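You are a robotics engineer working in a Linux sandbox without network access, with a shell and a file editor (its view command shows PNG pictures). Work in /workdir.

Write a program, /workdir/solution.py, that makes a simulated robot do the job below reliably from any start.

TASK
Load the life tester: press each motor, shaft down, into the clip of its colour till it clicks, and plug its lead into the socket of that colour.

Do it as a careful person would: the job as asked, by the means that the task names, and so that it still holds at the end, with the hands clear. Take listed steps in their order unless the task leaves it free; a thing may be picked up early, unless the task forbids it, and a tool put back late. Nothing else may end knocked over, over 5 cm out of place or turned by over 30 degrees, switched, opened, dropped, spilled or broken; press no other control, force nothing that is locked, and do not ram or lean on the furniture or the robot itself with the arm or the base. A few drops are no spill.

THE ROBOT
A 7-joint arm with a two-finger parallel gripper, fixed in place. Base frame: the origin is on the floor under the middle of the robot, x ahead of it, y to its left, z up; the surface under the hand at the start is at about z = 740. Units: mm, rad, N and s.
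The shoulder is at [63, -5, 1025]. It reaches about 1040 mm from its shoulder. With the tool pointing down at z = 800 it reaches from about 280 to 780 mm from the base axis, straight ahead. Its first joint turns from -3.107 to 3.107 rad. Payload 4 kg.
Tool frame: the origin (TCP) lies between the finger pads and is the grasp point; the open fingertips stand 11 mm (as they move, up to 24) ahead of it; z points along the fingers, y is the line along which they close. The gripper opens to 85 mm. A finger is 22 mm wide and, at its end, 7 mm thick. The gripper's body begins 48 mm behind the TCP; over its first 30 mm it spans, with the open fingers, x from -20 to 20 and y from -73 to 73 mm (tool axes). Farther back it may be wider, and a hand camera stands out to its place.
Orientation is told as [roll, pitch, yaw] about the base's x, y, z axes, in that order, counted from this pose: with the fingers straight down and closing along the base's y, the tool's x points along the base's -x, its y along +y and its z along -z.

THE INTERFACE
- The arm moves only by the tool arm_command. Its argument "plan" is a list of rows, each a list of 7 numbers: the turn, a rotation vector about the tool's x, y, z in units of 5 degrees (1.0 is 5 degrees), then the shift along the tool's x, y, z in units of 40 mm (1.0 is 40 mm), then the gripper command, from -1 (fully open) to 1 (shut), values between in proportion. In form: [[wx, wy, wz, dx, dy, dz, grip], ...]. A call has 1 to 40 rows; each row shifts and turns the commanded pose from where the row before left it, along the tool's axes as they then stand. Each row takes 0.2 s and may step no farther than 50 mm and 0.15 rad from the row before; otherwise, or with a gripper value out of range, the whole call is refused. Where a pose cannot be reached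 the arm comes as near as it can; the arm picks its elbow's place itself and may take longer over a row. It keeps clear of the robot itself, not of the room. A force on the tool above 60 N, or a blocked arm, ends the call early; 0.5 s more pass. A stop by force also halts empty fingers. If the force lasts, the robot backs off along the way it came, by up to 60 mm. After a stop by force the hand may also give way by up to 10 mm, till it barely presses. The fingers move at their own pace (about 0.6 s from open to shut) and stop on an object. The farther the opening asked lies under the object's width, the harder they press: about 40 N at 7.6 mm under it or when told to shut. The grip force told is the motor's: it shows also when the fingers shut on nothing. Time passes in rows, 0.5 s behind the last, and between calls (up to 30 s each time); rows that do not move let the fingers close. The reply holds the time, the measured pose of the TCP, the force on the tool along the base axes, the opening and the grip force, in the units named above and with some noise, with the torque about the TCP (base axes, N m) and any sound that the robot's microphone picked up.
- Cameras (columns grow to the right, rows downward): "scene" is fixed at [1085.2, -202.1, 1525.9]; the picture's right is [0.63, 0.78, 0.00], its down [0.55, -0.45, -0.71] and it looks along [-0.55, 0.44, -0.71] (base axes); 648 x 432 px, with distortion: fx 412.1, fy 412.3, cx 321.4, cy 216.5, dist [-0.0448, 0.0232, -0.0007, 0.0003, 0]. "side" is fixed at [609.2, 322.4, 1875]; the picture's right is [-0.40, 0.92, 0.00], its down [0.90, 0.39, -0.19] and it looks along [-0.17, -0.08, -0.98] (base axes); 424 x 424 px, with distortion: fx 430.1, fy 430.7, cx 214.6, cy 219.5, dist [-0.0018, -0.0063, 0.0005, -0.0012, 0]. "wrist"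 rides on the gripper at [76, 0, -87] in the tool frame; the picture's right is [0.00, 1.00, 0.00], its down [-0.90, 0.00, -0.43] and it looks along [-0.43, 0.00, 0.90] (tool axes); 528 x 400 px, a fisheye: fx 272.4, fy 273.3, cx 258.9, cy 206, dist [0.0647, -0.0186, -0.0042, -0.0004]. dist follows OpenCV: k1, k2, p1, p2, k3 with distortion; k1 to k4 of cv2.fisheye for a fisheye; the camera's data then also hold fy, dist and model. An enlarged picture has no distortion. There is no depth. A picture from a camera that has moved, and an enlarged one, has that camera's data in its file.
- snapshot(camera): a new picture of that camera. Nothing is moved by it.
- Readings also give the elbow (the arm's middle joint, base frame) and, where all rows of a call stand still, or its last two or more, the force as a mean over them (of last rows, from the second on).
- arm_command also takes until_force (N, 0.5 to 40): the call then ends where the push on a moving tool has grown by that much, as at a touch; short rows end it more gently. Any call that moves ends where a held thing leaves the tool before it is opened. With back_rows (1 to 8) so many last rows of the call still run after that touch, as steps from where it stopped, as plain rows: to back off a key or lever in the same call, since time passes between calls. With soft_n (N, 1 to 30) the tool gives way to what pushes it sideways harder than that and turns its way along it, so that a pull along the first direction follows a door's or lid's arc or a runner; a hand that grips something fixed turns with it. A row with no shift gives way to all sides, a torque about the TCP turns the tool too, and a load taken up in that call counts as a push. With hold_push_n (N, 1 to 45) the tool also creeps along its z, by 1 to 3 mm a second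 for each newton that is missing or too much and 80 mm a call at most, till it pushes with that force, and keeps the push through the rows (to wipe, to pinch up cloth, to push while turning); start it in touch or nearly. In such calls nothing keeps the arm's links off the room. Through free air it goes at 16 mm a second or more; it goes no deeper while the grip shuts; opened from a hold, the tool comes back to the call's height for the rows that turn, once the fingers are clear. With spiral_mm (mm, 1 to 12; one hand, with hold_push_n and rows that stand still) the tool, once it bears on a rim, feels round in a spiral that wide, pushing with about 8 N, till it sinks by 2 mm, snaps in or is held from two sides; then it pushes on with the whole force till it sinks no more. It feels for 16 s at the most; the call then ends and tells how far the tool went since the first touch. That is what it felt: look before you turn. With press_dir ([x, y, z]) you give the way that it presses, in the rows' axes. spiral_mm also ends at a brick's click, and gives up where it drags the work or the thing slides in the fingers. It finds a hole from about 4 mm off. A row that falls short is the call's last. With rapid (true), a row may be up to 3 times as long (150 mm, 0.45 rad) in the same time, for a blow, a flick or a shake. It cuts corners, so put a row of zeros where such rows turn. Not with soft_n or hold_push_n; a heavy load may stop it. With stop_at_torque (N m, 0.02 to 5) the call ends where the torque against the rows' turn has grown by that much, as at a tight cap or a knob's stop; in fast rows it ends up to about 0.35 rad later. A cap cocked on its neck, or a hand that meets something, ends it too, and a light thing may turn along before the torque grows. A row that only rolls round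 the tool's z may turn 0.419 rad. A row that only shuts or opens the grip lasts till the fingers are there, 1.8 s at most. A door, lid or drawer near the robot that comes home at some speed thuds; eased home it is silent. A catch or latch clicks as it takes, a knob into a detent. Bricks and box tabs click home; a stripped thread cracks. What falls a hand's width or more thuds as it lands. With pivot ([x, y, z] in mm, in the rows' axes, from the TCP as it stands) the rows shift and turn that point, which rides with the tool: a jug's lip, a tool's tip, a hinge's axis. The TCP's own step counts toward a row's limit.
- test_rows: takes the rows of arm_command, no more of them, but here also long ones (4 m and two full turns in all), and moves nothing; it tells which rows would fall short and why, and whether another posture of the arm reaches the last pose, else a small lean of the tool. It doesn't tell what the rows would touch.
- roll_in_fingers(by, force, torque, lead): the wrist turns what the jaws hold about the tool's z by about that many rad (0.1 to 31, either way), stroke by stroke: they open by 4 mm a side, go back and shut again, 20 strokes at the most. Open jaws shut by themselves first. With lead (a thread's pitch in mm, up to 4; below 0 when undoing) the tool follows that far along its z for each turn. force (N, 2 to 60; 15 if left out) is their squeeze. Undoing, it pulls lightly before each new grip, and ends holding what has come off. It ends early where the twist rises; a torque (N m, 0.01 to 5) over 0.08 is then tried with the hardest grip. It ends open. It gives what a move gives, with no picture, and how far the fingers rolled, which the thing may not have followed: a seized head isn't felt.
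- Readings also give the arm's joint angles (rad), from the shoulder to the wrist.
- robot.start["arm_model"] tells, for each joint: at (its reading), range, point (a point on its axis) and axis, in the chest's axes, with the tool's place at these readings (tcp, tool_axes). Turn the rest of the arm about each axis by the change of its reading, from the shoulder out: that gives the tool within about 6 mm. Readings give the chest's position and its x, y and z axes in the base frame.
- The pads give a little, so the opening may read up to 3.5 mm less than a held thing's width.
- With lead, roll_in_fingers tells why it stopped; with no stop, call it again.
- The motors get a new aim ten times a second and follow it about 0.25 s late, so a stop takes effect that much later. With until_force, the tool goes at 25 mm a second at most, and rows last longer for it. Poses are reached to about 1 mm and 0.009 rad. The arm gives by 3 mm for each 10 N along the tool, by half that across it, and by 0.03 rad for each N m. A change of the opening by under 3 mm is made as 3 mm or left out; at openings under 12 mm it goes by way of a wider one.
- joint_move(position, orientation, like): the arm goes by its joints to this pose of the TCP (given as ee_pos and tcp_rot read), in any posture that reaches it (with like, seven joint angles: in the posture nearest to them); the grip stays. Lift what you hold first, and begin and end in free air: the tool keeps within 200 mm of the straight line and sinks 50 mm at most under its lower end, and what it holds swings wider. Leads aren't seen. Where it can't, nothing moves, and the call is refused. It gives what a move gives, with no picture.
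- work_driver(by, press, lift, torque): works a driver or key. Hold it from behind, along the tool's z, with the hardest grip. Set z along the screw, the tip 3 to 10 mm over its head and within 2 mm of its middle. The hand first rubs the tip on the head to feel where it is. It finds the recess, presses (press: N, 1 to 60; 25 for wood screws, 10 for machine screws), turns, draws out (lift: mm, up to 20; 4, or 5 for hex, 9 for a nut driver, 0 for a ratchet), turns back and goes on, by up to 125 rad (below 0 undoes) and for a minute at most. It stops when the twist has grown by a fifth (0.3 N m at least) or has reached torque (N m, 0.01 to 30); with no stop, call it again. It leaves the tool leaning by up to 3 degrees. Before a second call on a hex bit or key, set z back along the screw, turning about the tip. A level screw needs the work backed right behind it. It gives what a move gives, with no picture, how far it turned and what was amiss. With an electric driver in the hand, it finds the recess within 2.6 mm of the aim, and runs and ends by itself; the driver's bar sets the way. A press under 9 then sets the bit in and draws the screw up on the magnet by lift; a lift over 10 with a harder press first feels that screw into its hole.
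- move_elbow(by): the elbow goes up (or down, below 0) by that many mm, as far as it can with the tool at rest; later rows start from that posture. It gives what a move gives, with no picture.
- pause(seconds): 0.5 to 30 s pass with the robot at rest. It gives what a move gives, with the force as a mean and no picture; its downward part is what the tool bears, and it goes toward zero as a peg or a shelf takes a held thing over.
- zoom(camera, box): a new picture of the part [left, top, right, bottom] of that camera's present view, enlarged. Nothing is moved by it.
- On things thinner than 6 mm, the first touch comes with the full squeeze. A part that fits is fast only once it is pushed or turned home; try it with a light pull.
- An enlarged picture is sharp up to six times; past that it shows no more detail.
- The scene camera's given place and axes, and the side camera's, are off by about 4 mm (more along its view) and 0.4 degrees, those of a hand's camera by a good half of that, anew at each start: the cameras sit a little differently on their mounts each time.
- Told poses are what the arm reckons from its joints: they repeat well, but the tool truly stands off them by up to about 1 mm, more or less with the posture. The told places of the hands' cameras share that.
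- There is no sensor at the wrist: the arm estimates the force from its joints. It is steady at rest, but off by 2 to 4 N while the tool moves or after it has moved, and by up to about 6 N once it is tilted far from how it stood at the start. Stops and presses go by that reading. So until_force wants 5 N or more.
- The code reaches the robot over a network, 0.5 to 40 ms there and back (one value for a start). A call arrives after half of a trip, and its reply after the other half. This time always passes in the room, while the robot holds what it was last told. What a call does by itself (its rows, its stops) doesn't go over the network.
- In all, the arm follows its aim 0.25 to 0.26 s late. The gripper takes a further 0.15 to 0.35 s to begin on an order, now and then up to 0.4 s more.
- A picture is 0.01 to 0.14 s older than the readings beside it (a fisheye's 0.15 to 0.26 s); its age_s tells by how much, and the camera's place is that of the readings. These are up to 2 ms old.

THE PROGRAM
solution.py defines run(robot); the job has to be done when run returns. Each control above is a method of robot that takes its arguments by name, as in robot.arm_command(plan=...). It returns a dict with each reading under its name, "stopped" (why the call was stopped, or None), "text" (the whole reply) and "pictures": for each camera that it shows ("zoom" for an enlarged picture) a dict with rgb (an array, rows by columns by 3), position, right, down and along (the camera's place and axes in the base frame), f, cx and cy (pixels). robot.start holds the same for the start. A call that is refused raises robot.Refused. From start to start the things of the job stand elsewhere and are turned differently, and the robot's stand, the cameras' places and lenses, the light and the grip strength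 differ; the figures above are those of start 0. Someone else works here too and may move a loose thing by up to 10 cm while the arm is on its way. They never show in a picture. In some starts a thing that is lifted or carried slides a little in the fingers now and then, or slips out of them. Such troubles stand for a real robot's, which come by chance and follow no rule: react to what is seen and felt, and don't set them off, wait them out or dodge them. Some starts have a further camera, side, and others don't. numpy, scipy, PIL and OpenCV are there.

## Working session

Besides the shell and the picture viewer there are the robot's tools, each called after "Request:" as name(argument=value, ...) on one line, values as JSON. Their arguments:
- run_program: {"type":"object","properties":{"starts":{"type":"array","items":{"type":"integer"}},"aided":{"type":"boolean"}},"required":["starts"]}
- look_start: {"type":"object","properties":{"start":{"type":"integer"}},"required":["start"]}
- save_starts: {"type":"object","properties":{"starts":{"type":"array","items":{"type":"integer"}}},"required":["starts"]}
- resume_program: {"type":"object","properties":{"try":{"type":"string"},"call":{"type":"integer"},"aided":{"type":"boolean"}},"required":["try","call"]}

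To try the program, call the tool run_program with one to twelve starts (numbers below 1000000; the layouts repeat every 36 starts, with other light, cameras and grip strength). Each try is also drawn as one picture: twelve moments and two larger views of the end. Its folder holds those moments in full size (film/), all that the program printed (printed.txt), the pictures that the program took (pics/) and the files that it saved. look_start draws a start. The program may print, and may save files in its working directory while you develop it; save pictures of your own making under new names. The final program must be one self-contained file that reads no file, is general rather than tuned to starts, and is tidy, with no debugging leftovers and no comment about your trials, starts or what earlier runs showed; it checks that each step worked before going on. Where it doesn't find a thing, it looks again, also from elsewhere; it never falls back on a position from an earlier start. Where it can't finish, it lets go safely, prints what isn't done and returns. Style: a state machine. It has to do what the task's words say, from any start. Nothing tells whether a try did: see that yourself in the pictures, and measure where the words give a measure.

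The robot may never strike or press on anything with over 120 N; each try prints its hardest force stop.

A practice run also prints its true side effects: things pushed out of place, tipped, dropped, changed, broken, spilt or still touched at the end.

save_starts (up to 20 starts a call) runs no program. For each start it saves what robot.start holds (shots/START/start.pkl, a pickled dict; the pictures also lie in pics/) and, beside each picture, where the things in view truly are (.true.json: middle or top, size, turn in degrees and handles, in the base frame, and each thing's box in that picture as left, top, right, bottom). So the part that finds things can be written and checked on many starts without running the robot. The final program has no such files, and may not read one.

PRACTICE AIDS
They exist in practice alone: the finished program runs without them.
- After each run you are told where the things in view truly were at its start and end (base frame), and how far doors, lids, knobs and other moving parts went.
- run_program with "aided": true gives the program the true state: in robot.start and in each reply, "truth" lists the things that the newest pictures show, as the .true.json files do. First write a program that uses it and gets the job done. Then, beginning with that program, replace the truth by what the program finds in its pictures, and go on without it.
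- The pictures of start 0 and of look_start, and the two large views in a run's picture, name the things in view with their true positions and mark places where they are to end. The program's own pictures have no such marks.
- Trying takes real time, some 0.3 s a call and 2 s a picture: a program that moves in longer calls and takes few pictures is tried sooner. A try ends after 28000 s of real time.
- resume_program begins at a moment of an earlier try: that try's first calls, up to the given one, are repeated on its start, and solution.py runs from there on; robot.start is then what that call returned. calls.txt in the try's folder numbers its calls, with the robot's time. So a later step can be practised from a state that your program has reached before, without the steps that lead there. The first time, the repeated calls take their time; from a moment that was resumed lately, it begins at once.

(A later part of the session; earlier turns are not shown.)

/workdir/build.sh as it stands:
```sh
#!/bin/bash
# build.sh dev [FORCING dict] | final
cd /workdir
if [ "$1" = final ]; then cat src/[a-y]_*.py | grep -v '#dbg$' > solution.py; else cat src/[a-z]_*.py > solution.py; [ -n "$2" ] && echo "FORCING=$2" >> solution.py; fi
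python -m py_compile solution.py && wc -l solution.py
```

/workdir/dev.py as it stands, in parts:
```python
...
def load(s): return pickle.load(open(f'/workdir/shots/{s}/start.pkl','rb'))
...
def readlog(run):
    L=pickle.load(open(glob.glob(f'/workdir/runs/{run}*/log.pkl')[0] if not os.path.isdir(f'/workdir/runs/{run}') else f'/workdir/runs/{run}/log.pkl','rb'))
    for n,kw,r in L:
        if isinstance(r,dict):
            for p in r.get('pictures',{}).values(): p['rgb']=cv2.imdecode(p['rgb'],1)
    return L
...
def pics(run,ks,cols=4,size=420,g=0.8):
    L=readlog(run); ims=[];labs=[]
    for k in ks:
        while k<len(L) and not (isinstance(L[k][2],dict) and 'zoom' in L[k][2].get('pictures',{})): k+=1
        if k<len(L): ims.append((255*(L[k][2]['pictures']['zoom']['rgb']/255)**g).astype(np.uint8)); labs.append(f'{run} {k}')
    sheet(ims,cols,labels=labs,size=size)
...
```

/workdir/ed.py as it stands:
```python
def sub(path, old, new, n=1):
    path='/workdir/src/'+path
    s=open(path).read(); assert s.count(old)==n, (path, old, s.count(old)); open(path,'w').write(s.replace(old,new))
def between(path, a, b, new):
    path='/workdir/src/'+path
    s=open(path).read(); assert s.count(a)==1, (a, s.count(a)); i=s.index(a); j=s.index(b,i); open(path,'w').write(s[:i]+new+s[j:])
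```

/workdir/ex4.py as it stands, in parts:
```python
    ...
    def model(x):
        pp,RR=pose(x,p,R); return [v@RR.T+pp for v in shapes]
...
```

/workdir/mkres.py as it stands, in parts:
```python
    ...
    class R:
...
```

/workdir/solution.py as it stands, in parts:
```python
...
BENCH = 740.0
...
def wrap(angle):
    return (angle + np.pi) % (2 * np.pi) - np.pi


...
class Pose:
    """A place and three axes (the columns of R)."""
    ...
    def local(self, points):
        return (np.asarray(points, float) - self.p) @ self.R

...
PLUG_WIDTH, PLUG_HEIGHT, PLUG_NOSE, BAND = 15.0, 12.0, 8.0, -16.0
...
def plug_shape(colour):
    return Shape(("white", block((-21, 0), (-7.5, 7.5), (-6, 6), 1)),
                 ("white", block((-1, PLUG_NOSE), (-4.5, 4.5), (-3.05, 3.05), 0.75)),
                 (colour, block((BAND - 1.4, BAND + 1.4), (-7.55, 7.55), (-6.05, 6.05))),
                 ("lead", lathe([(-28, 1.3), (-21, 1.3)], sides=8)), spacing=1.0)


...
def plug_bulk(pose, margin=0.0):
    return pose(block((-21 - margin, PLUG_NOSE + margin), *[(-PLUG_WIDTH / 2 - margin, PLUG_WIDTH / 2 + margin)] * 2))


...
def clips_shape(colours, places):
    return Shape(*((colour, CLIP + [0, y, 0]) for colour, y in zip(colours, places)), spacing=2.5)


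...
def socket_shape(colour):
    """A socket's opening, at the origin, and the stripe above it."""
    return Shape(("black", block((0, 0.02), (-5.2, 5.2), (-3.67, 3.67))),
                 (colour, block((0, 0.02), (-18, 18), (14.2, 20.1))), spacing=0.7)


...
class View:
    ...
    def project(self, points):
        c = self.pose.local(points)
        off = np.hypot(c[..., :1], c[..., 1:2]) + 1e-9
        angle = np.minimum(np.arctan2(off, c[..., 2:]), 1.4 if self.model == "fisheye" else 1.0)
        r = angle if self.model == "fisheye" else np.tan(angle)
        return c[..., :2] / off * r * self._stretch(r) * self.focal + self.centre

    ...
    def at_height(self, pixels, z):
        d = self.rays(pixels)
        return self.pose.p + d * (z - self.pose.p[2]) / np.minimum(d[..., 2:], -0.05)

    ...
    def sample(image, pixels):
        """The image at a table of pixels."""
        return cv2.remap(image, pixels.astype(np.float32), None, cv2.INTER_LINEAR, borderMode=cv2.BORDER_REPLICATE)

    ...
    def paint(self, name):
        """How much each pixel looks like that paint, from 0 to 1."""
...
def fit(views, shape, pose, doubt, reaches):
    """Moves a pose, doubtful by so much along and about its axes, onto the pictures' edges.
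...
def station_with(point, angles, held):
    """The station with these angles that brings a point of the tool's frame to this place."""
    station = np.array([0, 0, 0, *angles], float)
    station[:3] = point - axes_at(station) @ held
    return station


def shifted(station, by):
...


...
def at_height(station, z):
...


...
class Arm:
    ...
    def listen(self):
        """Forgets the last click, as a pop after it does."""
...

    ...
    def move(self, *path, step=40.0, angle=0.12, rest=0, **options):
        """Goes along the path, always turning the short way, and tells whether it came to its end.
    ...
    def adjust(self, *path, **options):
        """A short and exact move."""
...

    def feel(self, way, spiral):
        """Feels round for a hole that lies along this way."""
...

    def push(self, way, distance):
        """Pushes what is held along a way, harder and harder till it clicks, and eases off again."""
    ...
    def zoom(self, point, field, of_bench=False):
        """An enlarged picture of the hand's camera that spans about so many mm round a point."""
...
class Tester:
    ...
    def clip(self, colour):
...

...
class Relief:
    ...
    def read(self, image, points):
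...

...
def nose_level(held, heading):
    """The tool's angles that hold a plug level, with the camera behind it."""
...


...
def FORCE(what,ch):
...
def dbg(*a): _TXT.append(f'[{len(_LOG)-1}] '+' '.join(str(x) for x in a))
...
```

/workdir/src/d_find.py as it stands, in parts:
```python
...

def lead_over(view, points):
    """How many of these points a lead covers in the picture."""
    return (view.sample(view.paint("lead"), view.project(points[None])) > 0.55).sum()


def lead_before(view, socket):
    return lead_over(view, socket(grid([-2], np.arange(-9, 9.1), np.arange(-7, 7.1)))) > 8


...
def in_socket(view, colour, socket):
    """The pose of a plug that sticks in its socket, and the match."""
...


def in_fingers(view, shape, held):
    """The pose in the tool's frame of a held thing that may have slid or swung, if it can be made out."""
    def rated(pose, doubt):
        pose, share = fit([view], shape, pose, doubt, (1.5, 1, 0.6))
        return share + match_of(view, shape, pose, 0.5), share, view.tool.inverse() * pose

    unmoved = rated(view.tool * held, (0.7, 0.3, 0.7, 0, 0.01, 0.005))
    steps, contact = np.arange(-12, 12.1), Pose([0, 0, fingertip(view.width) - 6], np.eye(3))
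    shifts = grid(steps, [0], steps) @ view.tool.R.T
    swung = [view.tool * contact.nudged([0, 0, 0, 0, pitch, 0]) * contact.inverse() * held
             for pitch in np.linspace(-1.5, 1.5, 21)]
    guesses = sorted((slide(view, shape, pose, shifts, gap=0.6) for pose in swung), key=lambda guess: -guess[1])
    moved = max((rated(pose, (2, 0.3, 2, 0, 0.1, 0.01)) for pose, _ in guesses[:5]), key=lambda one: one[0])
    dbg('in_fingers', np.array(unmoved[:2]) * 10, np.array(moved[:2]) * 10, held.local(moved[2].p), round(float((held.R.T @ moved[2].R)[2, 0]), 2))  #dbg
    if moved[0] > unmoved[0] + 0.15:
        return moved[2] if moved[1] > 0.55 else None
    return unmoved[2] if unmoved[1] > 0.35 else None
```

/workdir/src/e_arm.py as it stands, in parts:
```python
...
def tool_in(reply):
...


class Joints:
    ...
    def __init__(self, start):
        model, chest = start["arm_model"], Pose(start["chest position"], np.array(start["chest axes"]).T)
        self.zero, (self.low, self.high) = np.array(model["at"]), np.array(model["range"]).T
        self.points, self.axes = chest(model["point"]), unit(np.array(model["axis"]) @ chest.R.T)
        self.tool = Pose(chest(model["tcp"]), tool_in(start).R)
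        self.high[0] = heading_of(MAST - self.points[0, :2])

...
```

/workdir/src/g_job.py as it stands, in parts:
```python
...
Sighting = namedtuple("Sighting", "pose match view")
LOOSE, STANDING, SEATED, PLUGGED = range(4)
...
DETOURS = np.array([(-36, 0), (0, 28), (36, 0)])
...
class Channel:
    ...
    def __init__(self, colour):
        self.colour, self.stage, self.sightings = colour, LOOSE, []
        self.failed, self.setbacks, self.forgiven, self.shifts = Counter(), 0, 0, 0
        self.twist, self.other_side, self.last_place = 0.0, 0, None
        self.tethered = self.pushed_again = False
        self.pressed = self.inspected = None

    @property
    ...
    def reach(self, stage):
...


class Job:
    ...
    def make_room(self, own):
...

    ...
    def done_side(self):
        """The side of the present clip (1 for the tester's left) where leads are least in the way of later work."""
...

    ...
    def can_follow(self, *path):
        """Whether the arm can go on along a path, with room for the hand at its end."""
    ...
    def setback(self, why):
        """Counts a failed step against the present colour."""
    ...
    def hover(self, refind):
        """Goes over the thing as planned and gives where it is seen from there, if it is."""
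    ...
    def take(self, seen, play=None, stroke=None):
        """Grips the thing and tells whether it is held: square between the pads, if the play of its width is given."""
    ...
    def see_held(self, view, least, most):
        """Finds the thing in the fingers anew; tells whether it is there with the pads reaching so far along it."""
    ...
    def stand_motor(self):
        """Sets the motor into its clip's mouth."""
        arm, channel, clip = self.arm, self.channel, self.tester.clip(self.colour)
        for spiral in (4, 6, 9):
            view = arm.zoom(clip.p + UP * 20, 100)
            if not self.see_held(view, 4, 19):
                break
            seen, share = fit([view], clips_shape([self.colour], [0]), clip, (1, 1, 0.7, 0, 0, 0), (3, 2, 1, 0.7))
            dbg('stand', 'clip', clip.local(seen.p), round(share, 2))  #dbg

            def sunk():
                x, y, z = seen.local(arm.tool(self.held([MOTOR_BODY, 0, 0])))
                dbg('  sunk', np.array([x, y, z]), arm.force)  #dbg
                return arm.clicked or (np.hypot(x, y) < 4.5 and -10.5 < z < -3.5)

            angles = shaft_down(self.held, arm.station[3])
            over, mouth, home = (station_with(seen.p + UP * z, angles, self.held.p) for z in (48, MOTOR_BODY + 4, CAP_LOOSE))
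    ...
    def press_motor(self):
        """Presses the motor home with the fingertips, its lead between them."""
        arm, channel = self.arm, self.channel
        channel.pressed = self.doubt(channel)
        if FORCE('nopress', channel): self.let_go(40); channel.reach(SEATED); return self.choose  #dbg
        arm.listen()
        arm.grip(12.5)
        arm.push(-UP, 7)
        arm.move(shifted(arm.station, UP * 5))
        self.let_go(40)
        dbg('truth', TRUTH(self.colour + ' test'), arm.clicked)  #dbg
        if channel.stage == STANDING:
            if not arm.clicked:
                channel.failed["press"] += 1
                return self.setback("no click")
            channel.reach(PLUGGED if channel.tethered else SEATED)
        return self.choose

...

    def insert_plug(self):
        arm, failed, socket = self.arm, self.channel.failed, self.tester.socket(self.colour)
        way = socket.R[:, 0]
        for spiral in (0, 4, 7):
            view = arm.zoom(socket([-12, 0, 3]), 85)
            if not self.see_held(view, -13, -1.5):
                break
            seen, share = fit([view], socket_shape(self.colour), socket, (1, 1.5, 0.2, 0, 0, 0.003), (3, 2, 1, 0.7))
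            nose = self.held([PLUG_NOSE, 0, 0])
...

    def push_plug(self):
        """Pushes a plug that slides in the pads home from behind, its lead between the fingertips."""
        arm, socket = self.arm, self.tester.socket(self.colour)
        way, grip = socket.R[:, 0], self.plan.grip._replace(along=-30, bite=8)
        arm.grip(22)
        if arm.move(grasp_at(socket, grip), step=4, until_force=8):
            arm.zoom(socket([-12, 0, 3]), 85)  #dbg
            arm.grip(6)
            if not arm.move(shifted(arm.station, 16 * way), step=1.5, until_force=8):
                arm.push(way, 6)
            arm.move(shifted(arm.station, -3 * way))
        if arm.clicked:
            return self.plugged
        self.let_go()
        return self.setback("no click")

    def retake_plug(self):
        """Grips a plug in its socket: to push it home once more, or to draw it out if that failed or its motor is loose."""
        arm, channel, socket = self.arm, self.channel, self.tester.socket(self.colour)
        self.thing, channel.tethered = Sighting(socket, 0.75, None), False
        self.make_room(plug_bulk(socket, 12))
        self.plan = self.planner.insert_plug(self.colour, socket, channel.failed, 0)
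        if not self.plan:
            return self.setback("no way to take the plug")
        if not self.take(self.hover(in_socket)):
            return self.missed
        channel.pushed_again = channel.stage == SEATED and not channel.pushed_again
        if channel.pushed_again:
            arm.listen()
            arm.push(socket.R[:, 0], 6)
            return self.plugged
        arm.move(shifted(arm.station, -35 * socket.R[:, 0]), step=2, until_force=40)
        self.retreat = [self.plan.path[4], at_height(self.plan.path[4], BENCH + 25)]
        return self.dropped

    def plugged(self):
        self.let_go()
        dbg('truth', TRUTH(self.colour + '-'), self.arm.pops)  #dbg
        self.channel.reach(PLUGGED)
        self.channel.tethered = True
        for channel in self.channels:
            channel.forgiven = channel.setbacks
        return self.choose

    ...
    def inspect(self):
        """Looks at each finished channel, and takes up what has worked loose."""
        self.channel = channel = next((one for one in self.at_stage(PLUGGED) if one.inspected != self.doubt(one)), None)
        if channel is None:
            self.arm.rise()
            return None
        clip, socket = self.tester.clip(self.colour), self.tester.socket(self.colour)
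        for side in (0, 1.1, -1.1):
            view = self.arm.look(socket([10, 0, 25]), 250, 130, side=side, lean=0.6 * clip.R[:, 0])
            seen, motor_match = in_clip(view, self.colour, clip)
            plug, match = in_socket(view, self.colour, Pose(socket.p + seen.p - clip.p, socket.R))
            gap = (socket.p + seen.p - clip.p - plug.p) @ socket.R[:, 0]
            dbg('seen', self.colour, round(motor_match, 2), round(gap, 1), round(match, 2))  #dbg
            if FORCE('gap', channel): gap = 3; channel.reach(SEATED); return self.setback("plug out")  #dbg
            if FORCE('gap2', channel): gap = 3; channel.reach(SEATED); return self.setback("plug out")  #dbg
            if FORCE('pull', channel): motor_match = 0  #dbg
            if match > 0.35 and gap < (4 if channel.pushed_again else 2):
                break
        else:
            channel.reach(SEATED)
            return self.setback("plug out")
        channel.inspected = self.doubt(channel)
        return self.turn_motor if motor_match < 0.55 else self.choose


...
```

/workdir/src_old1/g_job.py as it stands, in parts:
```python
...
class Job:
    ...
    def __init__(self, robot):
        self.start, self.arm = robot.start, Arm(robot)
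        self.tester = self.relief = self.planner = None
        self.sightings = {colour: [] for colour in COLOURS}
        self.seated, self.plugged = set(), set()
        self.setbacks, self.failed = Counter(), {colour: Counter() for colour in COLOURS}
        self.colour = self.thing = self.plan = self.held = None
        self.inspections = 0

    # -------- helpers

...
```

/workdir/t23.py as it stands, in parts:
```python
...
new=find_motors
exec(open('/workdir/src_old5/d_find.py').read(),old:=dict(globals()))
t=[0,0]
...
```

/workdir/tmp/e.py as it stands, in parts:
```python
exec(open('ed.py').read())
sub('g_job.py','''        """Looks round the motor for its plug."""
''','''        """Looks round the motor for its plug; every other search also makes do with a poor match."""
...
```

```bash
cd /workdir && python - <<'E'
exec(open('ed.py').read())
sub('d_find.py','''def lead_over(view, points):
    """How many of these points a lead covers in the picture."""
    return (view.sample(view.paint("lead"), view.project(points[None])) > 0.55).sum()
''','''def lead_over(view, points, likeness=0.55):
    """How many of these points a lead covers in the picture."""
    return (view.sample(view.paint("lead"), view.project(points[None])) > likeness).sum()
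''')
sub('d_find.py','np.arange(-7, 7.1)))) > 8','np.arange(-7, 7.1))), 0.3) > 7')
sub('d_find.py','''def in_fingers(''','''def plug_play(view, colour, socket):
    """How far a plug stands off the tester's face, with 1.5 degrees of skew counted as 1.2 mm."""
    plug, match = in_socket(view, colour, socket)
    plug, _ = fit([view], plug_shape(colour), plug, (1, 1, 0.3, 0.03, 0.03, 0.1), (1.5, 1, 0.6))
    dbg('play', socket.local(plug.p), round(np.degrees(wrap(plug.heading - socket.heading)), 1), round(match, 2))  #dbg
    return max(-socket.local(plug.p)[0], 46 * abs(wrap(plug.heading - socket.heading))) if match > 0.35 else np.inf


def in_fingers(''')
sub('g_job.py','''        self.failed, self.setbacks, self.forgiven, self.shifts = Counter(), 0, 0, 0
        self.twist, self.other_side, self.last_place = 0.0, 0, None
        self.tethered = self.pushed_again = False
        self.pressed = self.inspected = None
''','''        self.failed = Counter()
        self.setbacks = self.forgiven = self.shifts = self.detours = self.retakes = self.other_side = 0
        self.twist, self.tethered, self.blocked = 0.0, False, False
        self.last_place = self.pressed = self.inspected = None
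''')
between('g_job.py','    def insert_plug(self):','    def push_plug(self):','''    def brush_socket(self, view, socket, at):
        """Brings the plug to its socket along the tester's face, from one side after another, while a lead is in the way."""
        arm, channel = self.arm, self.channel
        for _ in DETOURS:
            if not (channel.blocked or lead_before(view, socket)):
                break
            y, z = DETOURS[channel.detours % len(DETOURS)] * [self.done_side() or 1, 1]
            dbg('detour', y, z)  #dbg
            channel.blocked, channel.detours = False, channel.detours + 1
            arm.adjust(at(-40), at(-40, y, z), at(-11, y, z), at(-11, -0.3 * y, -0.3 * z), at(-11), step=8, until_force=8)
            view = arm.zoom(socket([-12, 0, 3]), 85)

    def insert_plug(self):
        arm, channel, socket = self.arm, self.channel, self.tester.socket(self.colour)
        way = socket.R[:, 0]
        for spiral in (0, 4, 7):
            view = arm.zoom(socket([-12, 0, 3]), 85)
            if not self.see_held(view, -13, -1.5):
                break
            seen, _ = fit([view], socket_shape(self.colour), socket, (1, 1.5, 0.2, 0, 0, 0.003), (3, 2, 1, 0.7))
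            nose = self.held([PLUG_NOSE, 0, 0])
            dbg('insert', 'socket', socket.local(seen.p), round(_, 2), 'lead', lead_before(view, seen))  #dbg

            def at(x, y=0, z=0):
                return station_with(seen([x, y, z]), nose_level(self.held, socket.heading + np.pi), self.held.p)

            def depth():
                dbg('  entered', seen.local(arm.tool(nose)), arm.force)  #dbg
                return seen.local(arm.tool(nose))[0]

            def straighten():
                arm.move(station_with(arm.tool(nose), at(0)[3:], nose), angle=0.03, rest=1)

            if not self.can_follow(at(-18), at(-12)):
                break
            arm.listen()
            arm.adjust(at(-18))
            self.brush_socket(view, seen, at)
            arm.adjust(at(-12))
            arm.move(shifted(arm.station, 14 * way), step=1.5, until_force=8)
            if (depth() < 1.5 or spiral) and not arm.clicked:
                arm.feel(way, spiral or 3)
                straighten()
            if depth() > 1:
                arm.push(way, 6)
                if not arm.clicked:
                    straighten()
                    arm.push(way, 6)
                if arm.clicked:
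                    return self.plugged
                channel.blocked = True
                channel.failed["click"] += 1
                if channel.failed["click"] % 3 == 0:
                    return self.push_plug
            arm.move(at(-18), step=10, rest=2)
        return self.dropped

''')
between('g_job.py','    def retake_plug(self):','    def plugged(self):','''    def retake_plug(self):
        """Grips a plug in its socket: to push it home once more, or to draw it out if that failed or its motor is loose."""
        arm, channel, socket = self.arm, self.channel, self.tester.socket(self.colour)
        self.thing, self.shape, channel.tethered = Sighting(socket, 0.75, None), plug_shape(self.colour), False
        self.make_room(plug_bulk(socket, 12))
        self.plan = self.planner.insert_plug(self.colour, socket, channel.failed, 0)
        if not self.plan:
            return self.setback("no way to take the plug")
        if not self.take(self.hover(in_socket)):
            return self.missed
        channel.retakes += 1
        if channel.stage == SEATED and channel.retakes % 2:
            arm.listen()
            arm.push(socket.R[:, 0], 6)
            return self.plugged
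        self.retreat, pops = [self.plan.path[4], at_height(self.plan.path[4], BENCH + 25)], arm.pops
        drawn = arm.move(shifted(arm.station, -22 * socket.R[:, 0]), step=2, until_force=40, rest=2)
        arm.pops, channel.blocked = max(pops, arm.pops - 1), True
        return self.insert_plug if drawn and channel.stage == SEATED else self.dropped

''')
between('g_job.py','''            plug, match = in_socket(view, self.colour, Pose(socket.p + seen''','''        else:
            channel.reach(SEATED)
            return self.setback("plug out")''','''            play = plug_play(view, self.colour, Pose(socket.p + seen.p - clip.p, socket.R))
            dbg('seen', self.colour, round(motor_match, 2), round(play, 1))  #dbg
            if FORCE('gap', channel): channel.reach(SEATED); return self.setback("plug out")  #dbg
            if FORCE('gap2', channel): channel.reach(SEATED); return self.setback("plug out")  #dbg
            if FORCE('pull', channel): motor_match = 0  #dbg
            if play < (1.2 if channel.retakes < 5 else 4.5):
                break
''')
sub('g_job.py',"seen, share = fit([view], clips_shape([self.colour], [0])","seen, _ = fit([view], clips_shape([self.colour], [0])")
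sub('g_job.py',"dbg('stand', 'clip', clip.local(seen.p), round(share, 2))","dbg('stand', 'clip', clip.local(seen.p), round(_, 2))")
E
python mkres.py 039_start34 orange 333333 "stop=lambda: False
    for c in job.channels: c.pressed=0; c.tethered=True; c.inspected=None if c.colour=='orange' else 0
    job.survey()" && python -m py_compile solution.py
```

```text
(no output)
```

Request:
resume_program(try="039_start34", call=704, aided=true)

```text
start 34: the program ran to its end; ended at 2147 s after 207 calls; force stops 0; side effects: none; picture: runs/041_start34/film.png
truly, at the start (base frame, mm): motor lead middle [757.0, 131.0, 751.0]; red test motor middle [777.0, 135.0, 752.0], turned -18.0 degrees; red-banded plug middle [752.0, 146.0, 746.0], turned -96.0 degrees; motor lead middle [572.0, -437.0, 743.0]; yellow test motor middle [517.0, -448.0, 752.0], turned 12.0 degrees; yellow-banded plug middle [687.0, -439.0, 746.0], turned -113.0 degrees; motor lead middle [569.0, 88.0, 745.0]; green test motor middle [510.0, 76.0, 752.0], turned 41.0 degrees; green-banded plug middle [687.0, 69.0, 746.0], turned -93.0 degrees; motor lead middle [603.0, -560.0, 759.0]; blue test motor middle [627.0, -590.0, 752.0], turned -114.0 degrees; blue-banded plug middle [672.0, -552.0, 746.0], turned -98.0 degrees; motor lead middle [589.0, -14.0, 745.0]; orange test motor middle [573.0, -131.0, 752.0], turned -155.0 degrees; orange-banded plug middle [679.0, 53.0, 746.0], turned -91.0 degrees; motor lead middle [595.0, -431.0, 747.0]
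truly, at the end (base frame, mm): motor lead middle [600.0, -71.0, 809.0]; red test motor middle [652.0, -36.0, 823.0], turned 139.0 degrees; red-banded plug middle [532.0, -46.0, 749.0], turned -159.0 degrees; motor lead middle [602.0, -122.0, 793.0]; yellow test motor middle [650.0, -107.0, 810.0], turned -11.0 degrees; yellow-banded plug middle [603.0, -107.0, 767.0], turned 90.0 degrees; motor lead middle [599.0, -218.0, 781.0]; green test motor middle [649.0, -170.0, 816.0], turned 96.0 degrees; green-banded plug middle [595.0, -172.0, 746.0], turned -62.0 degrees; motor lead middle [619.0, -246.0, 805.0]; blue test motor middle [650.0, -231.0, 810.0], turned 39.0 degrees; blue-banded plug middle [574.0, -223.0, 746.0], turned 11.0 degrees; motor lead middle [602.0, -278.0, 786.0]; orange test motor middle [650.0, -293.0, 810.0], turned 57.0 degrees; orange-banded plug middle [603.0, -293.0, 767.0], turned -90.0 degrees; motor lead middle [610.0, -358.0, 802.0]
calls 208 setbacks ['orange plug out 26.8', 'orange missed 26.8', 'orange moved again 26.8', 'orange moved again 26.8', 'orange moved again 26.8', 'orange moved again 26.8']
```

```bash
cd /workdir && cut -c1-150 runs/041_start34/log.txt | head -70; wc -l runs/041_start34/log.txt
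```

```text
[1] REFUSED joint_move it found no way there; nothing moved
[2] REFUSED joint_move it found no way there; nothing moved
[4] REFUSED joint_move it found no way there; nothing moved
[5] REFUSED joint_move it found no way there; nothing moved
[6] REFUSED joint_move it found no way there; nothing moved
[7] REFUSED joint_move it found no way there; nothing moved
[8] REFUSED joint_move it found no way there; nothing moved
[9] REFUSED joint_move it found no way there; nothing moved
[11] REFUSED joint_move it found no way there; nothing moved
[23] REFUSED joint_move it found no way there; nothing moved
[24] REFUSED joint_move it found no way there; nothing moved
[25] REFUSED joint_move it found no way there; nothing moved
[26] REFUSED joint_move it found no way there; nothing moved
[27] REFUSED joint_move it found no way there; nothing moved
[28] REFUSED joint_move it found no way there; nothing moved
[31] > choose
[31] > inspect
[34] play [-3.3  2.3 -0. ] -0.9 0.08
[34] seen orange 0.77 inf
[37] play [-3.3  2.3  0. ] -0.7 0.08
[37] seen orange 0.78 inf
[40] play [ 1.7 -0.1 -0. ] 0.2 0.09
[40] seen orange 0.77 inf
[40] SETBACK orange plug out 26.8
[40] > choose
[40] > retake_plug
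[40] plan orange 7 1.4 [27.  -5.   3.2  3.1  0.   0. ] turn 0.0 lean 0.0
[43] hover [-0.8 -1.   0. ] 767.5 pitch -0.0 roll 0.0 0.16
[43] > missed
[44] SETBACK orange missed 26.8
[44] > choose
[44] > find_plug
[48] plug orange (array([-134.5,   23.2,  -62.2]), -1.58, 0.99) 0.94
[48] > plan_plug
[48] plan orange 6 0.9 [27.   0.   3.   0.   0.   0.4] turn 1.6 lean -0.0
[51] hover [0.2 1.3 1. ] 746.6 pitch -0.0 roll -0.01 0.94
[53] down [-0.5  0.1 -0. ] [3.2 0.9 0.6]
[54] width 15.2
[54] > shift_plug
[59] > moved_aside
[59] > choose
[59] > find_plug
[63] plug orange (array([-165.4,    4.5,  -64.7]), -0.5, 0.03) 0.93
[63] > plan_plug
[63] plan orange 6 0.2 [27  0  3  0  0  0] turn 0.5 lean 0.0
[66] hover [ 0.3 -0.7  0.3] 746.1 pitch -0.0 roll -0.01 0.95
[68] down [0.6 0.7 0.5] [0.8 0.8 1.5]
[69] width 14.8
[69] > shift_plug
[74] > moved_aside
[74] SETBACK orange moved again 26.8
[74] > choose
[74] > turn_motor
[78] in clip [-0.6 -0.4  0.6] 0.75 twist 0.0 (3.141592653589793, 0, -0.0)
[81] width 24.4 [ 0.7  0.1 -0.3]
[82]   pull 0.0 [ 1.9 -0.7 -5. ]
[86] > press_motor
[88]   push [ 650.6 -292.9  853.5] [-9.   5.  29.8] False
[93]   push [ 651.  -292.9  853.4] [-15.    7.6  47.9] False
[97]   eased [ 651.1 -293.1  853.6] [0.6 0.4 6.8] False
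[98]   ! stopped in row 1: the held thing left the tool (=)
[101] truth [([650.0, -293.0, 810.0], 32.0)] False
[101] > choose
[101] > find_plug
[105] plug orange (array([-167. ,    4.3,  -64.6]), -0.41, -0.05) 0.95
[105] > plan_plug
[105] plan orange 6 0.1 [27  0  3  0  0  0] turn 0.4 lean 0.0
[108] hover [-0.2 -0.8 -0.5] 746.4 pitch -0.0 roll -0.01 0.95
[110] down [ 0.5 -0.5 -0.4] [2.6 0.9 1.3]
[111] width 14.8
143 runs/041_start34/log.txt
```

View /workdir/runs/041_start34/film.png

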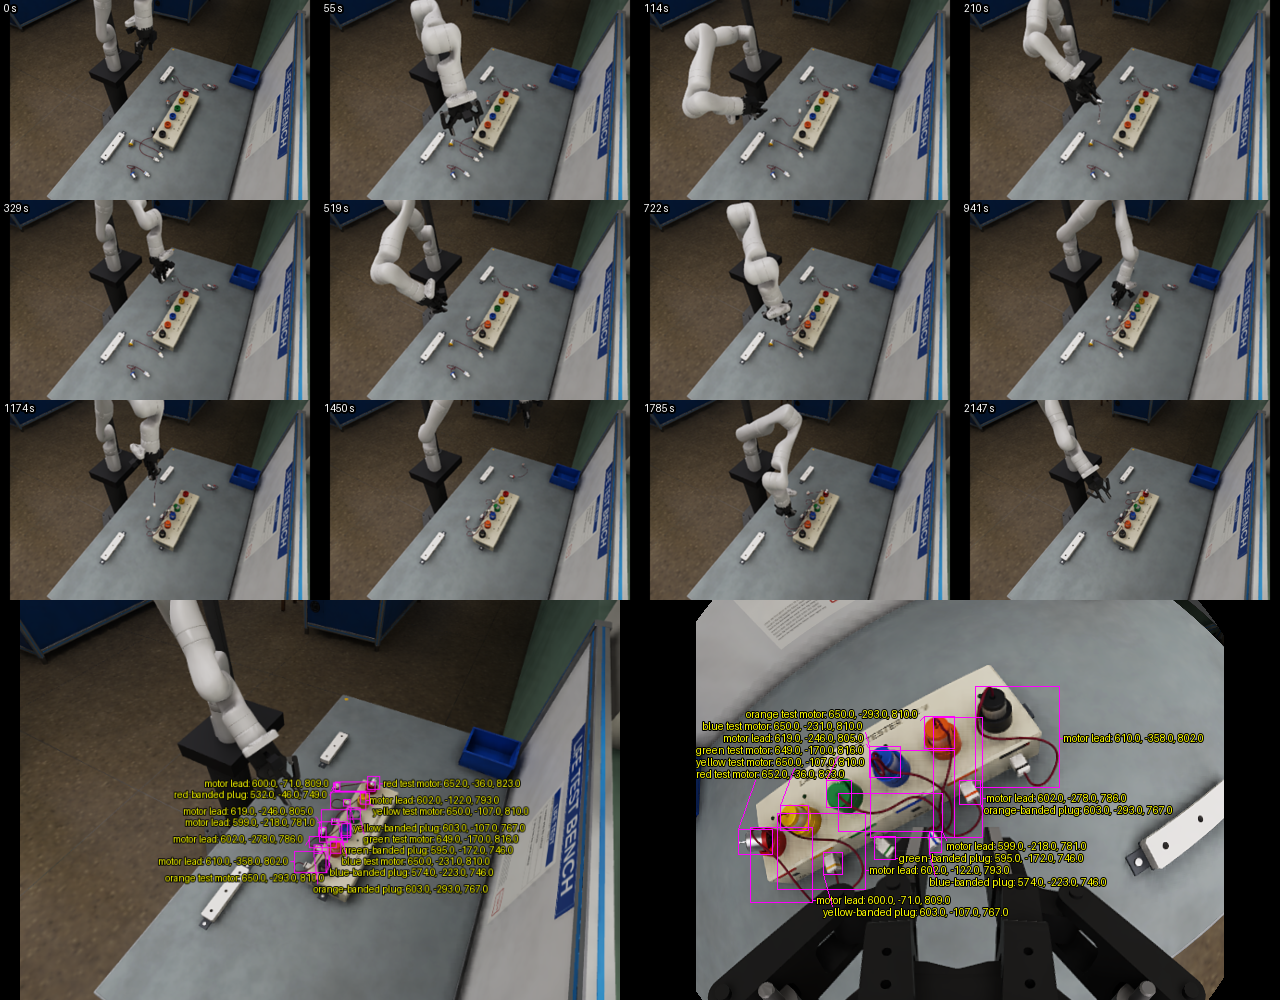

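```bash
cd /workdir && python - <<'E'
exec(open('dev.py').read())
for run,k in (('041_start34',0),('039_start34',704)):
    L=readlog(run)
    print(run,L[k][2].get('time'),[(x['name'][:8],x['centre']) for x in L[k][2].get('truth') or [] if 'lead' not in x['name']])
L=readlog('041_start34')
for k in range(1,32):
    if isinstance(L[k][2],dict) and L[k][0]=='zoom': print(k,[(x['name'][:8],x['centre']) for x in L[k][2].get('truth') or [] if 'lead' not in x['name']][:12]); break
print([(k,L[k][0],np.round(L[k][1].get('position',0)).tolist(),np.round(L[k][1].get('like',0),1).tolist()) for k in (1,2,4,23)]); print(L[0][2]['joint angles'],L[0][2]['ee_pos'],L[0][2]['arm_model']['at'],L[0][2]['arm_model']['tcp'])
E
tail -75 runs/041_start34/log.txt | grep -v "hover\|down\|width\|choose" | cut -c1-130 | tail -32
```

```text
041_start34 1659.4 [('red test', [652.0, -36.0, 823.0]), ('red-band', [532.0, -46.0, 749.0]), ('yellow t', [650.0, -107.0, 810.0]), ('yellow-b', [603.0, -107.0, 767.0]), ('green te', [649.0, -170.0, 816.0]), ('green-ba', [596.0, -173.0, 746.0]), ('blue tes', [650.0, -231.0, 810.0]), ('blue-ban', [580.0, -225.0, 746.0]), ('orange t', [650.0, -293.0, 810.0]), ('orange-b', [516.0, -276.0, 746.0])]
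039_start34 1632.9 [('red test', [650.0, -45.0, 810.0]), ('red-band', [603.0, -45.0, 767.0]), ('yellow t', [650.0, -107.0, 810.0]), ('yellow-b', [603.0, -107.0, 767.0]), ('green te', [650.0, -169.0, 810.0]), ('green-ba', [603.0, -169.0, 767.0]), ('blue tes', [650.0, -231.0, 810.0]), ('blue-ban', [603.0, -231.0, 767.0]), ('orange t', [650.0, -293.0, 810.0]), ('orange-b', [603.0, -292.0, 766.0])]
13 [('red test', [652.0, -36.0, 823.0]), ('red-band', [532.0, -46.0, 749.0]), ('yellow t', [650.0, -107.0, 810.0]), ('yellow-b', [603.0, -107.0, 767.0]), ('green te', [649.0, -170.0, 816.0]), ('green-ba', [596.0, -173.0, 746.0]), ('blue tes', [650.0, -231.0, 810.0]), ('blue-ban', [580.0, -225.0, 746.0]), ('orange t', [650.0, -293.0, 810.0]), ('orange-b', [516.0, -276.0, 746.0])]
[(1, 'joint_move', [435.0, -558.0, 1066.0], [-0.7, 0.9, 0.4, 0.5, 0.2, 1.6, -1.3]), (2, 'joint_move', [559.0, -390.0, 1000.0], [-0.6, 0.7, 0.4, 1.2, -0.7, 1.2, 0.1]), (4, 'joint_move', [559.0, -390.0, 1000.0], [-0.6, 0.7, 0.4, 1.2, -0.7, 1.2, 0.1]), (23, 'joint_move', [688.0, -561.0, 1068.0], [-0.7, 0.9, -0.1, 0.5, 0.2, 1.1, -0.3])]
[-0.595, 0.452, 0.358, 2.044, -1.559, 0.569, 1.614] [507.8, -330.4, 930.1] [-0.01606, 0.22131, 0.41888, 1.49278, -0.08988, 1.44635, -2.70456] [440.2, -133.5, 60.9]
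[164] > press_motor
[166]   push [ 649.5 -292.7  834.9] [-5.   6.3 29.4] False
[171]   push [ 649.5 -292.7  834.9] [-9.5  8.  50. ] False
[175]   eased [ 649.6 -292.7  834.9] [1.8 4.  6.7] False
[178]   ! out of reach, approached as far as the arm can: row 2 (row 2: joint 7 at its end (1 is at the shoulder); short by 8.0 mm
[178] truth [([650.0, -293.0, 810.0], 57.0)] False
[178] > find_plug
[179]   ! out of reach, approached as far as the arm can: row 1 (row 1: joint 7 at its end (1 is at the shoulder); short by 28.0 m
[180]   ! out of reach, approached as far as the arm can: row 1 (row 1: joint 7 at its end (1 is at the shoulder); short by 23.0 m
[181]   ! out of reach, approached as far as the arm can: row 1 (row 1: joint 7 at its end (1 is at the shoulder); short by 19.0 m
[184] plug orange (array([-169.2,    4. ,  -63.9]), -0.44, -0.15) 0.93
[184] > plan_plug
[184] plan orange 7 4.3 [27.  -5.   3.2  3.1  0.   0. ] turn 3.6 lean 0.0
[190] > carry_plug
[193] > insert_plug
[194] in_fingers [19.3  9.7] [19.3  9.7] [ 0.4  0.  -0.8] 0.0
[194] reach -5.1
[194] insert socket [-1.3 -0.3 -0.2] 0.96 lead False
[194]   can [5.7] [13.7]
[197]   ! stopped in row 8: the force on the tool changed by as much as was asked; the commanded pose now lies on the row's line, 
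[197]   entered [ 3.9 -0.1 -0.1] [ 4.2 -1.  -0.5]
[197]   entered [ 3.9 -0.1 -0.1] [ 4.2 -1.  -0.5]
[198]   ! heard: snap
[198]   push [ 595.8 -293.4  788.8] [-29.2   6.8   6. ] True
[198]   push [ 595.8 -293.4  788.8] [-29.2   6.8   6. ] True
[201]   eased [ 594.4 -293.2  787.9] [-5.1  0.6  1.4] True
[201] > plugged
[203] truth [([603.0, -293.0, 767.0], -90.0)] 0
[203] > inspect
[207] play [-0.3 -0.   0. ] 0.4 0.74
[207] seen orange 0.62 0.3
[207] > inspect
```

```bash
cd /workdir && python - <<'E'
exec(open('dev.py').read())
for s in (0,7,34):
    st=load(s); m=st['arm_model']; chest=np.array(st['chest axes']).T
    print(np.abs(chest@np.array(m['tool_axes']).T-tool_in(st).R).max().round(4), np.abs(np.array(m['at'])-st['joint angles']).max().round(4))
E
python - <<'E'
exec(open('/workdir/ed.py').read())
sub('e_arm.py','self.tool = Pose(chest(model["tcp"]), tool_in(start).R)','self.tool = chest * Pose(model["tcp"], np.array(model["tool_axes"]).T)')
E
./build.sh dev "{'gap':('green','black'),'gap2':('green','black')}"
```

```text
0.0002 0.001
0.0003 0.0009
0.0003 0.0009
1992 solution.py
```

Request:
run_program(starts=[14,33], aided=true)

```text
start 14: the program ran to its end; ended at 1656 s after 754 calls; force stops 0; side effects: none; picture: runs/042_start14/film.png
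truly, at the start (base frame, mm): motor lead middle [555.0, 102.0, 747.0]; red test motor middle [471.0, 133.0, 752.0], turned 102.0 degrees; red-banded plug middle [637.0, 129.0, 746.0], turned -93.0 degrees; motor lead middle [458.0, -320.0, 744.0]; yellow test motor middle [431.0, -215.0, 752.0], turned -70.0 degrees; yellow-banded plug middle [531.0, -409.0, 746.0], turned -79.0 degrees; motor lead middle [522.0, 81.0, 746.0]; green test motor middle [461.0, 77.0, 752.0], turned 36.0 degrees; green-banded plug middle [637.0, 67.0, 746.0], turned -73.0 degrees; motor lead middle [515.0, -563.0, 749.0]; blue test motor middle [459.0, -569.0, 752.0], turned -47.0 degrees; blue-banded plug middle [636.0, -562.0, 746.0], turned -83.0 degrees; motor lead middle [522.0, 217.0, 746.0]; orange test motor middle [462.0, 197.0, 752.0], turned 32.0 degrees; orange-banded plug middle [637.0, 192.0, 746.0], turned -113.0 degrees; motor lead middle [719.0, -452.0, 743.0]
truly, at the end (base frame, mm): motor lead middle [564.0, -25.0, 803.0]; red test motor middle [600.0, -45.0, 810.0], turned -13.0 degrees; red-banded plug middle [553.0, -46.0, 767.0], turned -86.0 degrees; motor lead middle [549.0, -75.0, 788.0]; yellow test motor middle [600.0, -107.0, 810.0], turned -15.0 degrees; yellow-banded plug middle [553.0, -107.0, 767.0], turned -90.0 degrees; motor lead middle [563.0, -180.0, 801.0]; green test motor middle [600.0, -169.0, 810.0], turned -8.0 degrees; green-banded plug middle [553.0, -169.0, 767.0], turned 90.0 degrees; motor lead middle [555.0, -243.0, 791.0]; blue test motor middle [600.0, -231.0, 810.0], turned 37.0 degrees; blue-banded plug middle [553.0, -231.0, 767.0], turned 90.0 degrees; motor lead middle [553.0, -303.0, 806.0]; orange test motor middle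 [600.0, -293.0, 810.0], turned 12.0 degrees; orange-banded plug middle [553.0, -293.0, 767.0], turned -90.0 degrees; motor lead middle [552.0, -372.0, 807.0]
calls 755 setbacks ['black plug out 26.9', 'black plug out 26.9', 'green plug out 26.9', 'green plug out 26.9', 'red plug out 26.9', 'red plug out 26.9', 'red plug out 26.9', 'red plug out 26.9', 'red plug out 26.9']

start 33: the program ran to its end; ended at 1311 s after 605 calls; force stops 0; side effects: none; picture: runs/042_start33/film.png
truly, at the start (base frame, mm): motor lead middle [761.0, -42.0, 745.0]; red test motor middle [703.0, -16.0, 752.0], turned 11.0 degrees; red-banded plug middle [827.0, -145.0, 746.0], turned -162.0 degrees; motor lead middle [251.0, -452.0, 746.0]; yellow test motor middle [182.0, -553.0, 752.0], turned -172.0 degrees; yellow-banded plug middle [345.0, -394.0, 746.0], turned -124.0 degrees; motor lead middle [694.0, -117.0, 743.0]; green test motor middle [657.0, -74.0, 753.0], turned -40.0 degrees; green-banded plug middle [780.0, -192.0, 746.0], turned -104.0 degrees; motor lead middle [433.0, -661.0, 752.0]; blue test motor middle [440.0, -694.0, 752.0], turned 7.0 degrees; blue-banded plug middle [471.0, -612.0, 746.0], turned -142.0 degrees; motor lead middle [795.0, -7.0, 745.0]; orange test motor middle [746.0, 26.0, 752.0], turned 5.0 degrees; orange-banded plug middle [866.0, -105.0, 746.0], turned -129.0 degrees; motor lead middle [307.0, -500.0, 748.0]
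truly, at the end (base frame, mm): motor lead middle [672.0, -196.0, 798.0]; red test motor middle [675.0, -244.0, 810.0], turned -70.0 degrees; red-banded plug middle [643.0, -211.0, 767.0], turned 45.0 degrees; motor lead middle [588.0, -265.0, 789.0]; yellow test motor middle [632.0, -288.0, 810.0], turned -63.0 degrees; yellow-banded plug middle [599.0, -255.0, 767.0], turned -135.0 degrees; motor lead middle [579.0, -281.0, 792.0]; green test motor middle [588.0, -331.0, 810.0], turned -85.0 degrees; green-banded plug middle [555.0, -298.0, 767.0], turned 45.0 degrees; motor lead middle [535.0, -324.0, 804.0]; blue test motor middle [544.0, -375.0, 810.0], turned -124.0 degrees; blue-banded plug middle [511.0, -342.0, 767.0], turned 45.0 degrees; motor lead middle [483.0, -370.0, 792.0]; orange test motor middle [500.0, -419.0, 810.0], turned -29.0 degrees; orange-banded plug middle [467.0, -386.0, 767.0], turned -135.0 degrees; motor lead middle [453.0, -412.0, 802.0]
calls 606 setbacks ['blue dropped 26.8', 'green plug out 26.8', 'green plug out 26.8', 'black plug out 27.2', 'black plug out 26.8']
```

```bash
cd /workdir && awk '/> inspect/{f=1} f' runs/042_start14/log.txt | grep -v "> choose\|> inspect\|hover\|down\|width\|can \|in_fingers\|eased\|plan " | cut -c1-110 | awk '/seen red/{f=1} f' | head -90; grep -n "detour" runs/042_start14/log.txt runs/042_start33/log.txt | cut -c10-70 | tr '\n' ';'
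```

```text
[560] seen red 0.78 3.1
[563] play [-1.6  0.4  0. ] -4.0 0.65
[563] seen red 0.8 3.2
[566] play [-1.9  0.4 -0. ] -4.2 0.68
[566] seen red 0.78 3.4
[566] SETBACK red plug out 26.9
[566] > retake_plug
[573]   ! stopped in row 11: the force on the tool changed by as much as was asked; the commanded pose now lie
[573]   push [545.7 -44.7 788.8] [-3.8  1.   3.4] False
[587]   push [548.8 -45.  787.8] [-44.1  -7.   11.4] False
[591] > plugged
[593] truth [([553.0, -44.0, 767.0], -94.0)] 0
[597] play [-1.1  0.4  0. ] -3.7 0.66
[597] seen red 0.78 3.0
[600] play [-1.1  0.4  0. ] -3.7 0.65
[600] seen red 0.79 2.9
[603] play [-1.3  0.4  0. ] -3.6 0.67
[603] seen red 0.79 2.9
[603] SETBACK red plug out 26.9
[603] > retake_plug
[610]   ! heard: pop
[610] > insert_plug
[611] reach -5.4
[611] insert socket [ 0.   0.  -0.4] 0.9 lead False
[612] detour 36 0
[616]   ! stopped in row 10: the force on the tool changed by as much as was asked; the commanded pose now lie
[616]   entered [2.3 0.3 0.1] [-0.7 -0.7 -0.8]
[616]   entered [2.3 0.3 0.1] [-0.7 -0.7 -0.8]
[617]   ! heard: snap | stopped in row 14: the force on the tool changed by as much as was asked; the commande
[617]   push [544.  -44.7 788.6] [ 0.4 -1.9 -2.1] True
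[617]   push [544.  -44.7 788.6] [ 0.4 -1.9 -2.1] True
[617] > plugged
[619] truth [([552.0, -44.0, 768.0], -94.0)] 0
[623] play [-1.7  0.4  0. ] -3.1 0.69
[623] seen red 0.79 2.5
[626] play [-1.7  0.4  0. ] -3.2 0.68
[626] seen red 0.81 2.6
[629] play [-1.8  0.3  0. ] -3.3 0.68
[629] seen red 0.78 2.6
[629] SETBACK red plug out 26.9
[629] > turn_motor
[632] in clip [-0.2 -0.3 -0. ] 0.66 twist 0.0 (0, 0, 0.0)
[636]   pull 0.0 [ 0.5  0.6 -5.4]
[640] > press_motor
[642]   ! stopped in row 15: the force on the tool changed by as much as was asked; the commanded pose now lie
[642]   push [599.8 -44.9 853.7] [-3.   0.9  2.4] False
[652]   push [599.7 -45.1 853.4] [-18.4   2.   49.2] False
[659] truth [([600.0, -45.0, 810.0], -13.0)] False
[659] > retake_plug
[667]   ! stopped in row 11: the force on the tool changed by as much as was asked; the commanded pose now lie
[667]   push [544.7 -44.5 789. ] [-1.   1.3 -2.1] False
[681]   push [548.6 -44.9 787.8] [-43.6  -7.    7.2] False
[685] > plugged
[687] truth [([552.0, -45.0, 768.0], -90.0)] 0
[691] play [-1.4 -0.4  0. ] 1.0 0.7
[691] seen red 0.79 1.4
[694] play [-1.4 -0.4  0. ] 1.0 0.68
[694] seen red 0.78 1.4
[697] play [-1.5 -0.4  0. ] 1.0 0.68
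[697] seen red 0.81 1.5
[697] SETBACK red plug out 26.9
[697] > retake_plug
[704]   ! heard: pop
[704] > insert_plug
[705] reach -2.8
[705] insert socket [-0.3  0.1 -0.1] 0.95 lead False
[706] detour -36 0
[707]   ! stopped in row 4: the force on the tool changed by as much as was asked; the commanded pose now lies
[710]   ! stopped in row 9: the force on the tool changed by as much as was asked; the commanded pose now lies
[710]   entered [2.1 0.4 0.1] [ 0.4 -2.6  3. ]
[710]   entered [2.1 0.4 0.1] [ 0.4 -2.6  3. ]
[711]   ! heard: snap | stopped in row 14: the force on the tool changed by as much as was asked; the commande
[711]   push [546.  -44.9 788.2] [ 0.7 -1.8  2.1] True
[711]   push [546.  -44.9 788.2] [ 0.7 -1.8  2.1] True
[711] > plugged
[713] truth [([553.0, -46.0, 768.0], -86.0)] 0
[717] play [-0.9 -0.4 -0. ] 4.2 0.4
[717] seen red 0.78 3.4
[720] play [-0.9 -0.4  0. ] 4.2 0.4
[720] seen red 0.79 3.3
[723] play [-1.2 -0.4 -0. ] 4.2 0.44
[723] seen red 0.8 3.4
[723] SETBACK red plug out 26.9
[723] > retake_plug
[730]   ! stopped in row 11: the force on the tool changed by as much as was asked; the commanded pose now lie
[730]   push [546.5 -45.3 788.4] [-0.2  0.7 -0.4] False
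[744]   push [548.8 -45.3 787.3] [-44.3  -4.9   9.1] False
[748] > plugged
[750] truth [([553.0, -46.0, 767.0], -86.0)] 0
[754] play [-1.1 -0.4  0. ] 3.9 0.56
start14/log.txt:332:[434] detour -36 0;start14/log.txt:333:[436] detour 0 28;start14/log.txt:380:[483] detour -36 0;start14/log.txt:439:[543] detour -36 0;start14/log.txt:499:[612] detour 36 0;start14/log.txt:562:[706] detour -36 0;start33/log.txt:390:[528] detour -36 0;start33/log.txt:448:[594] detour -36 0;
```

```bash
cd /workdir && python - <<'E'
exec(open('dev.py').read())
pics('042_start14',[432,435,437,560,566,611,614,623,691,705,708,754],cols=6,size=330,g=0.7)
E
```

```text
(no output)
```

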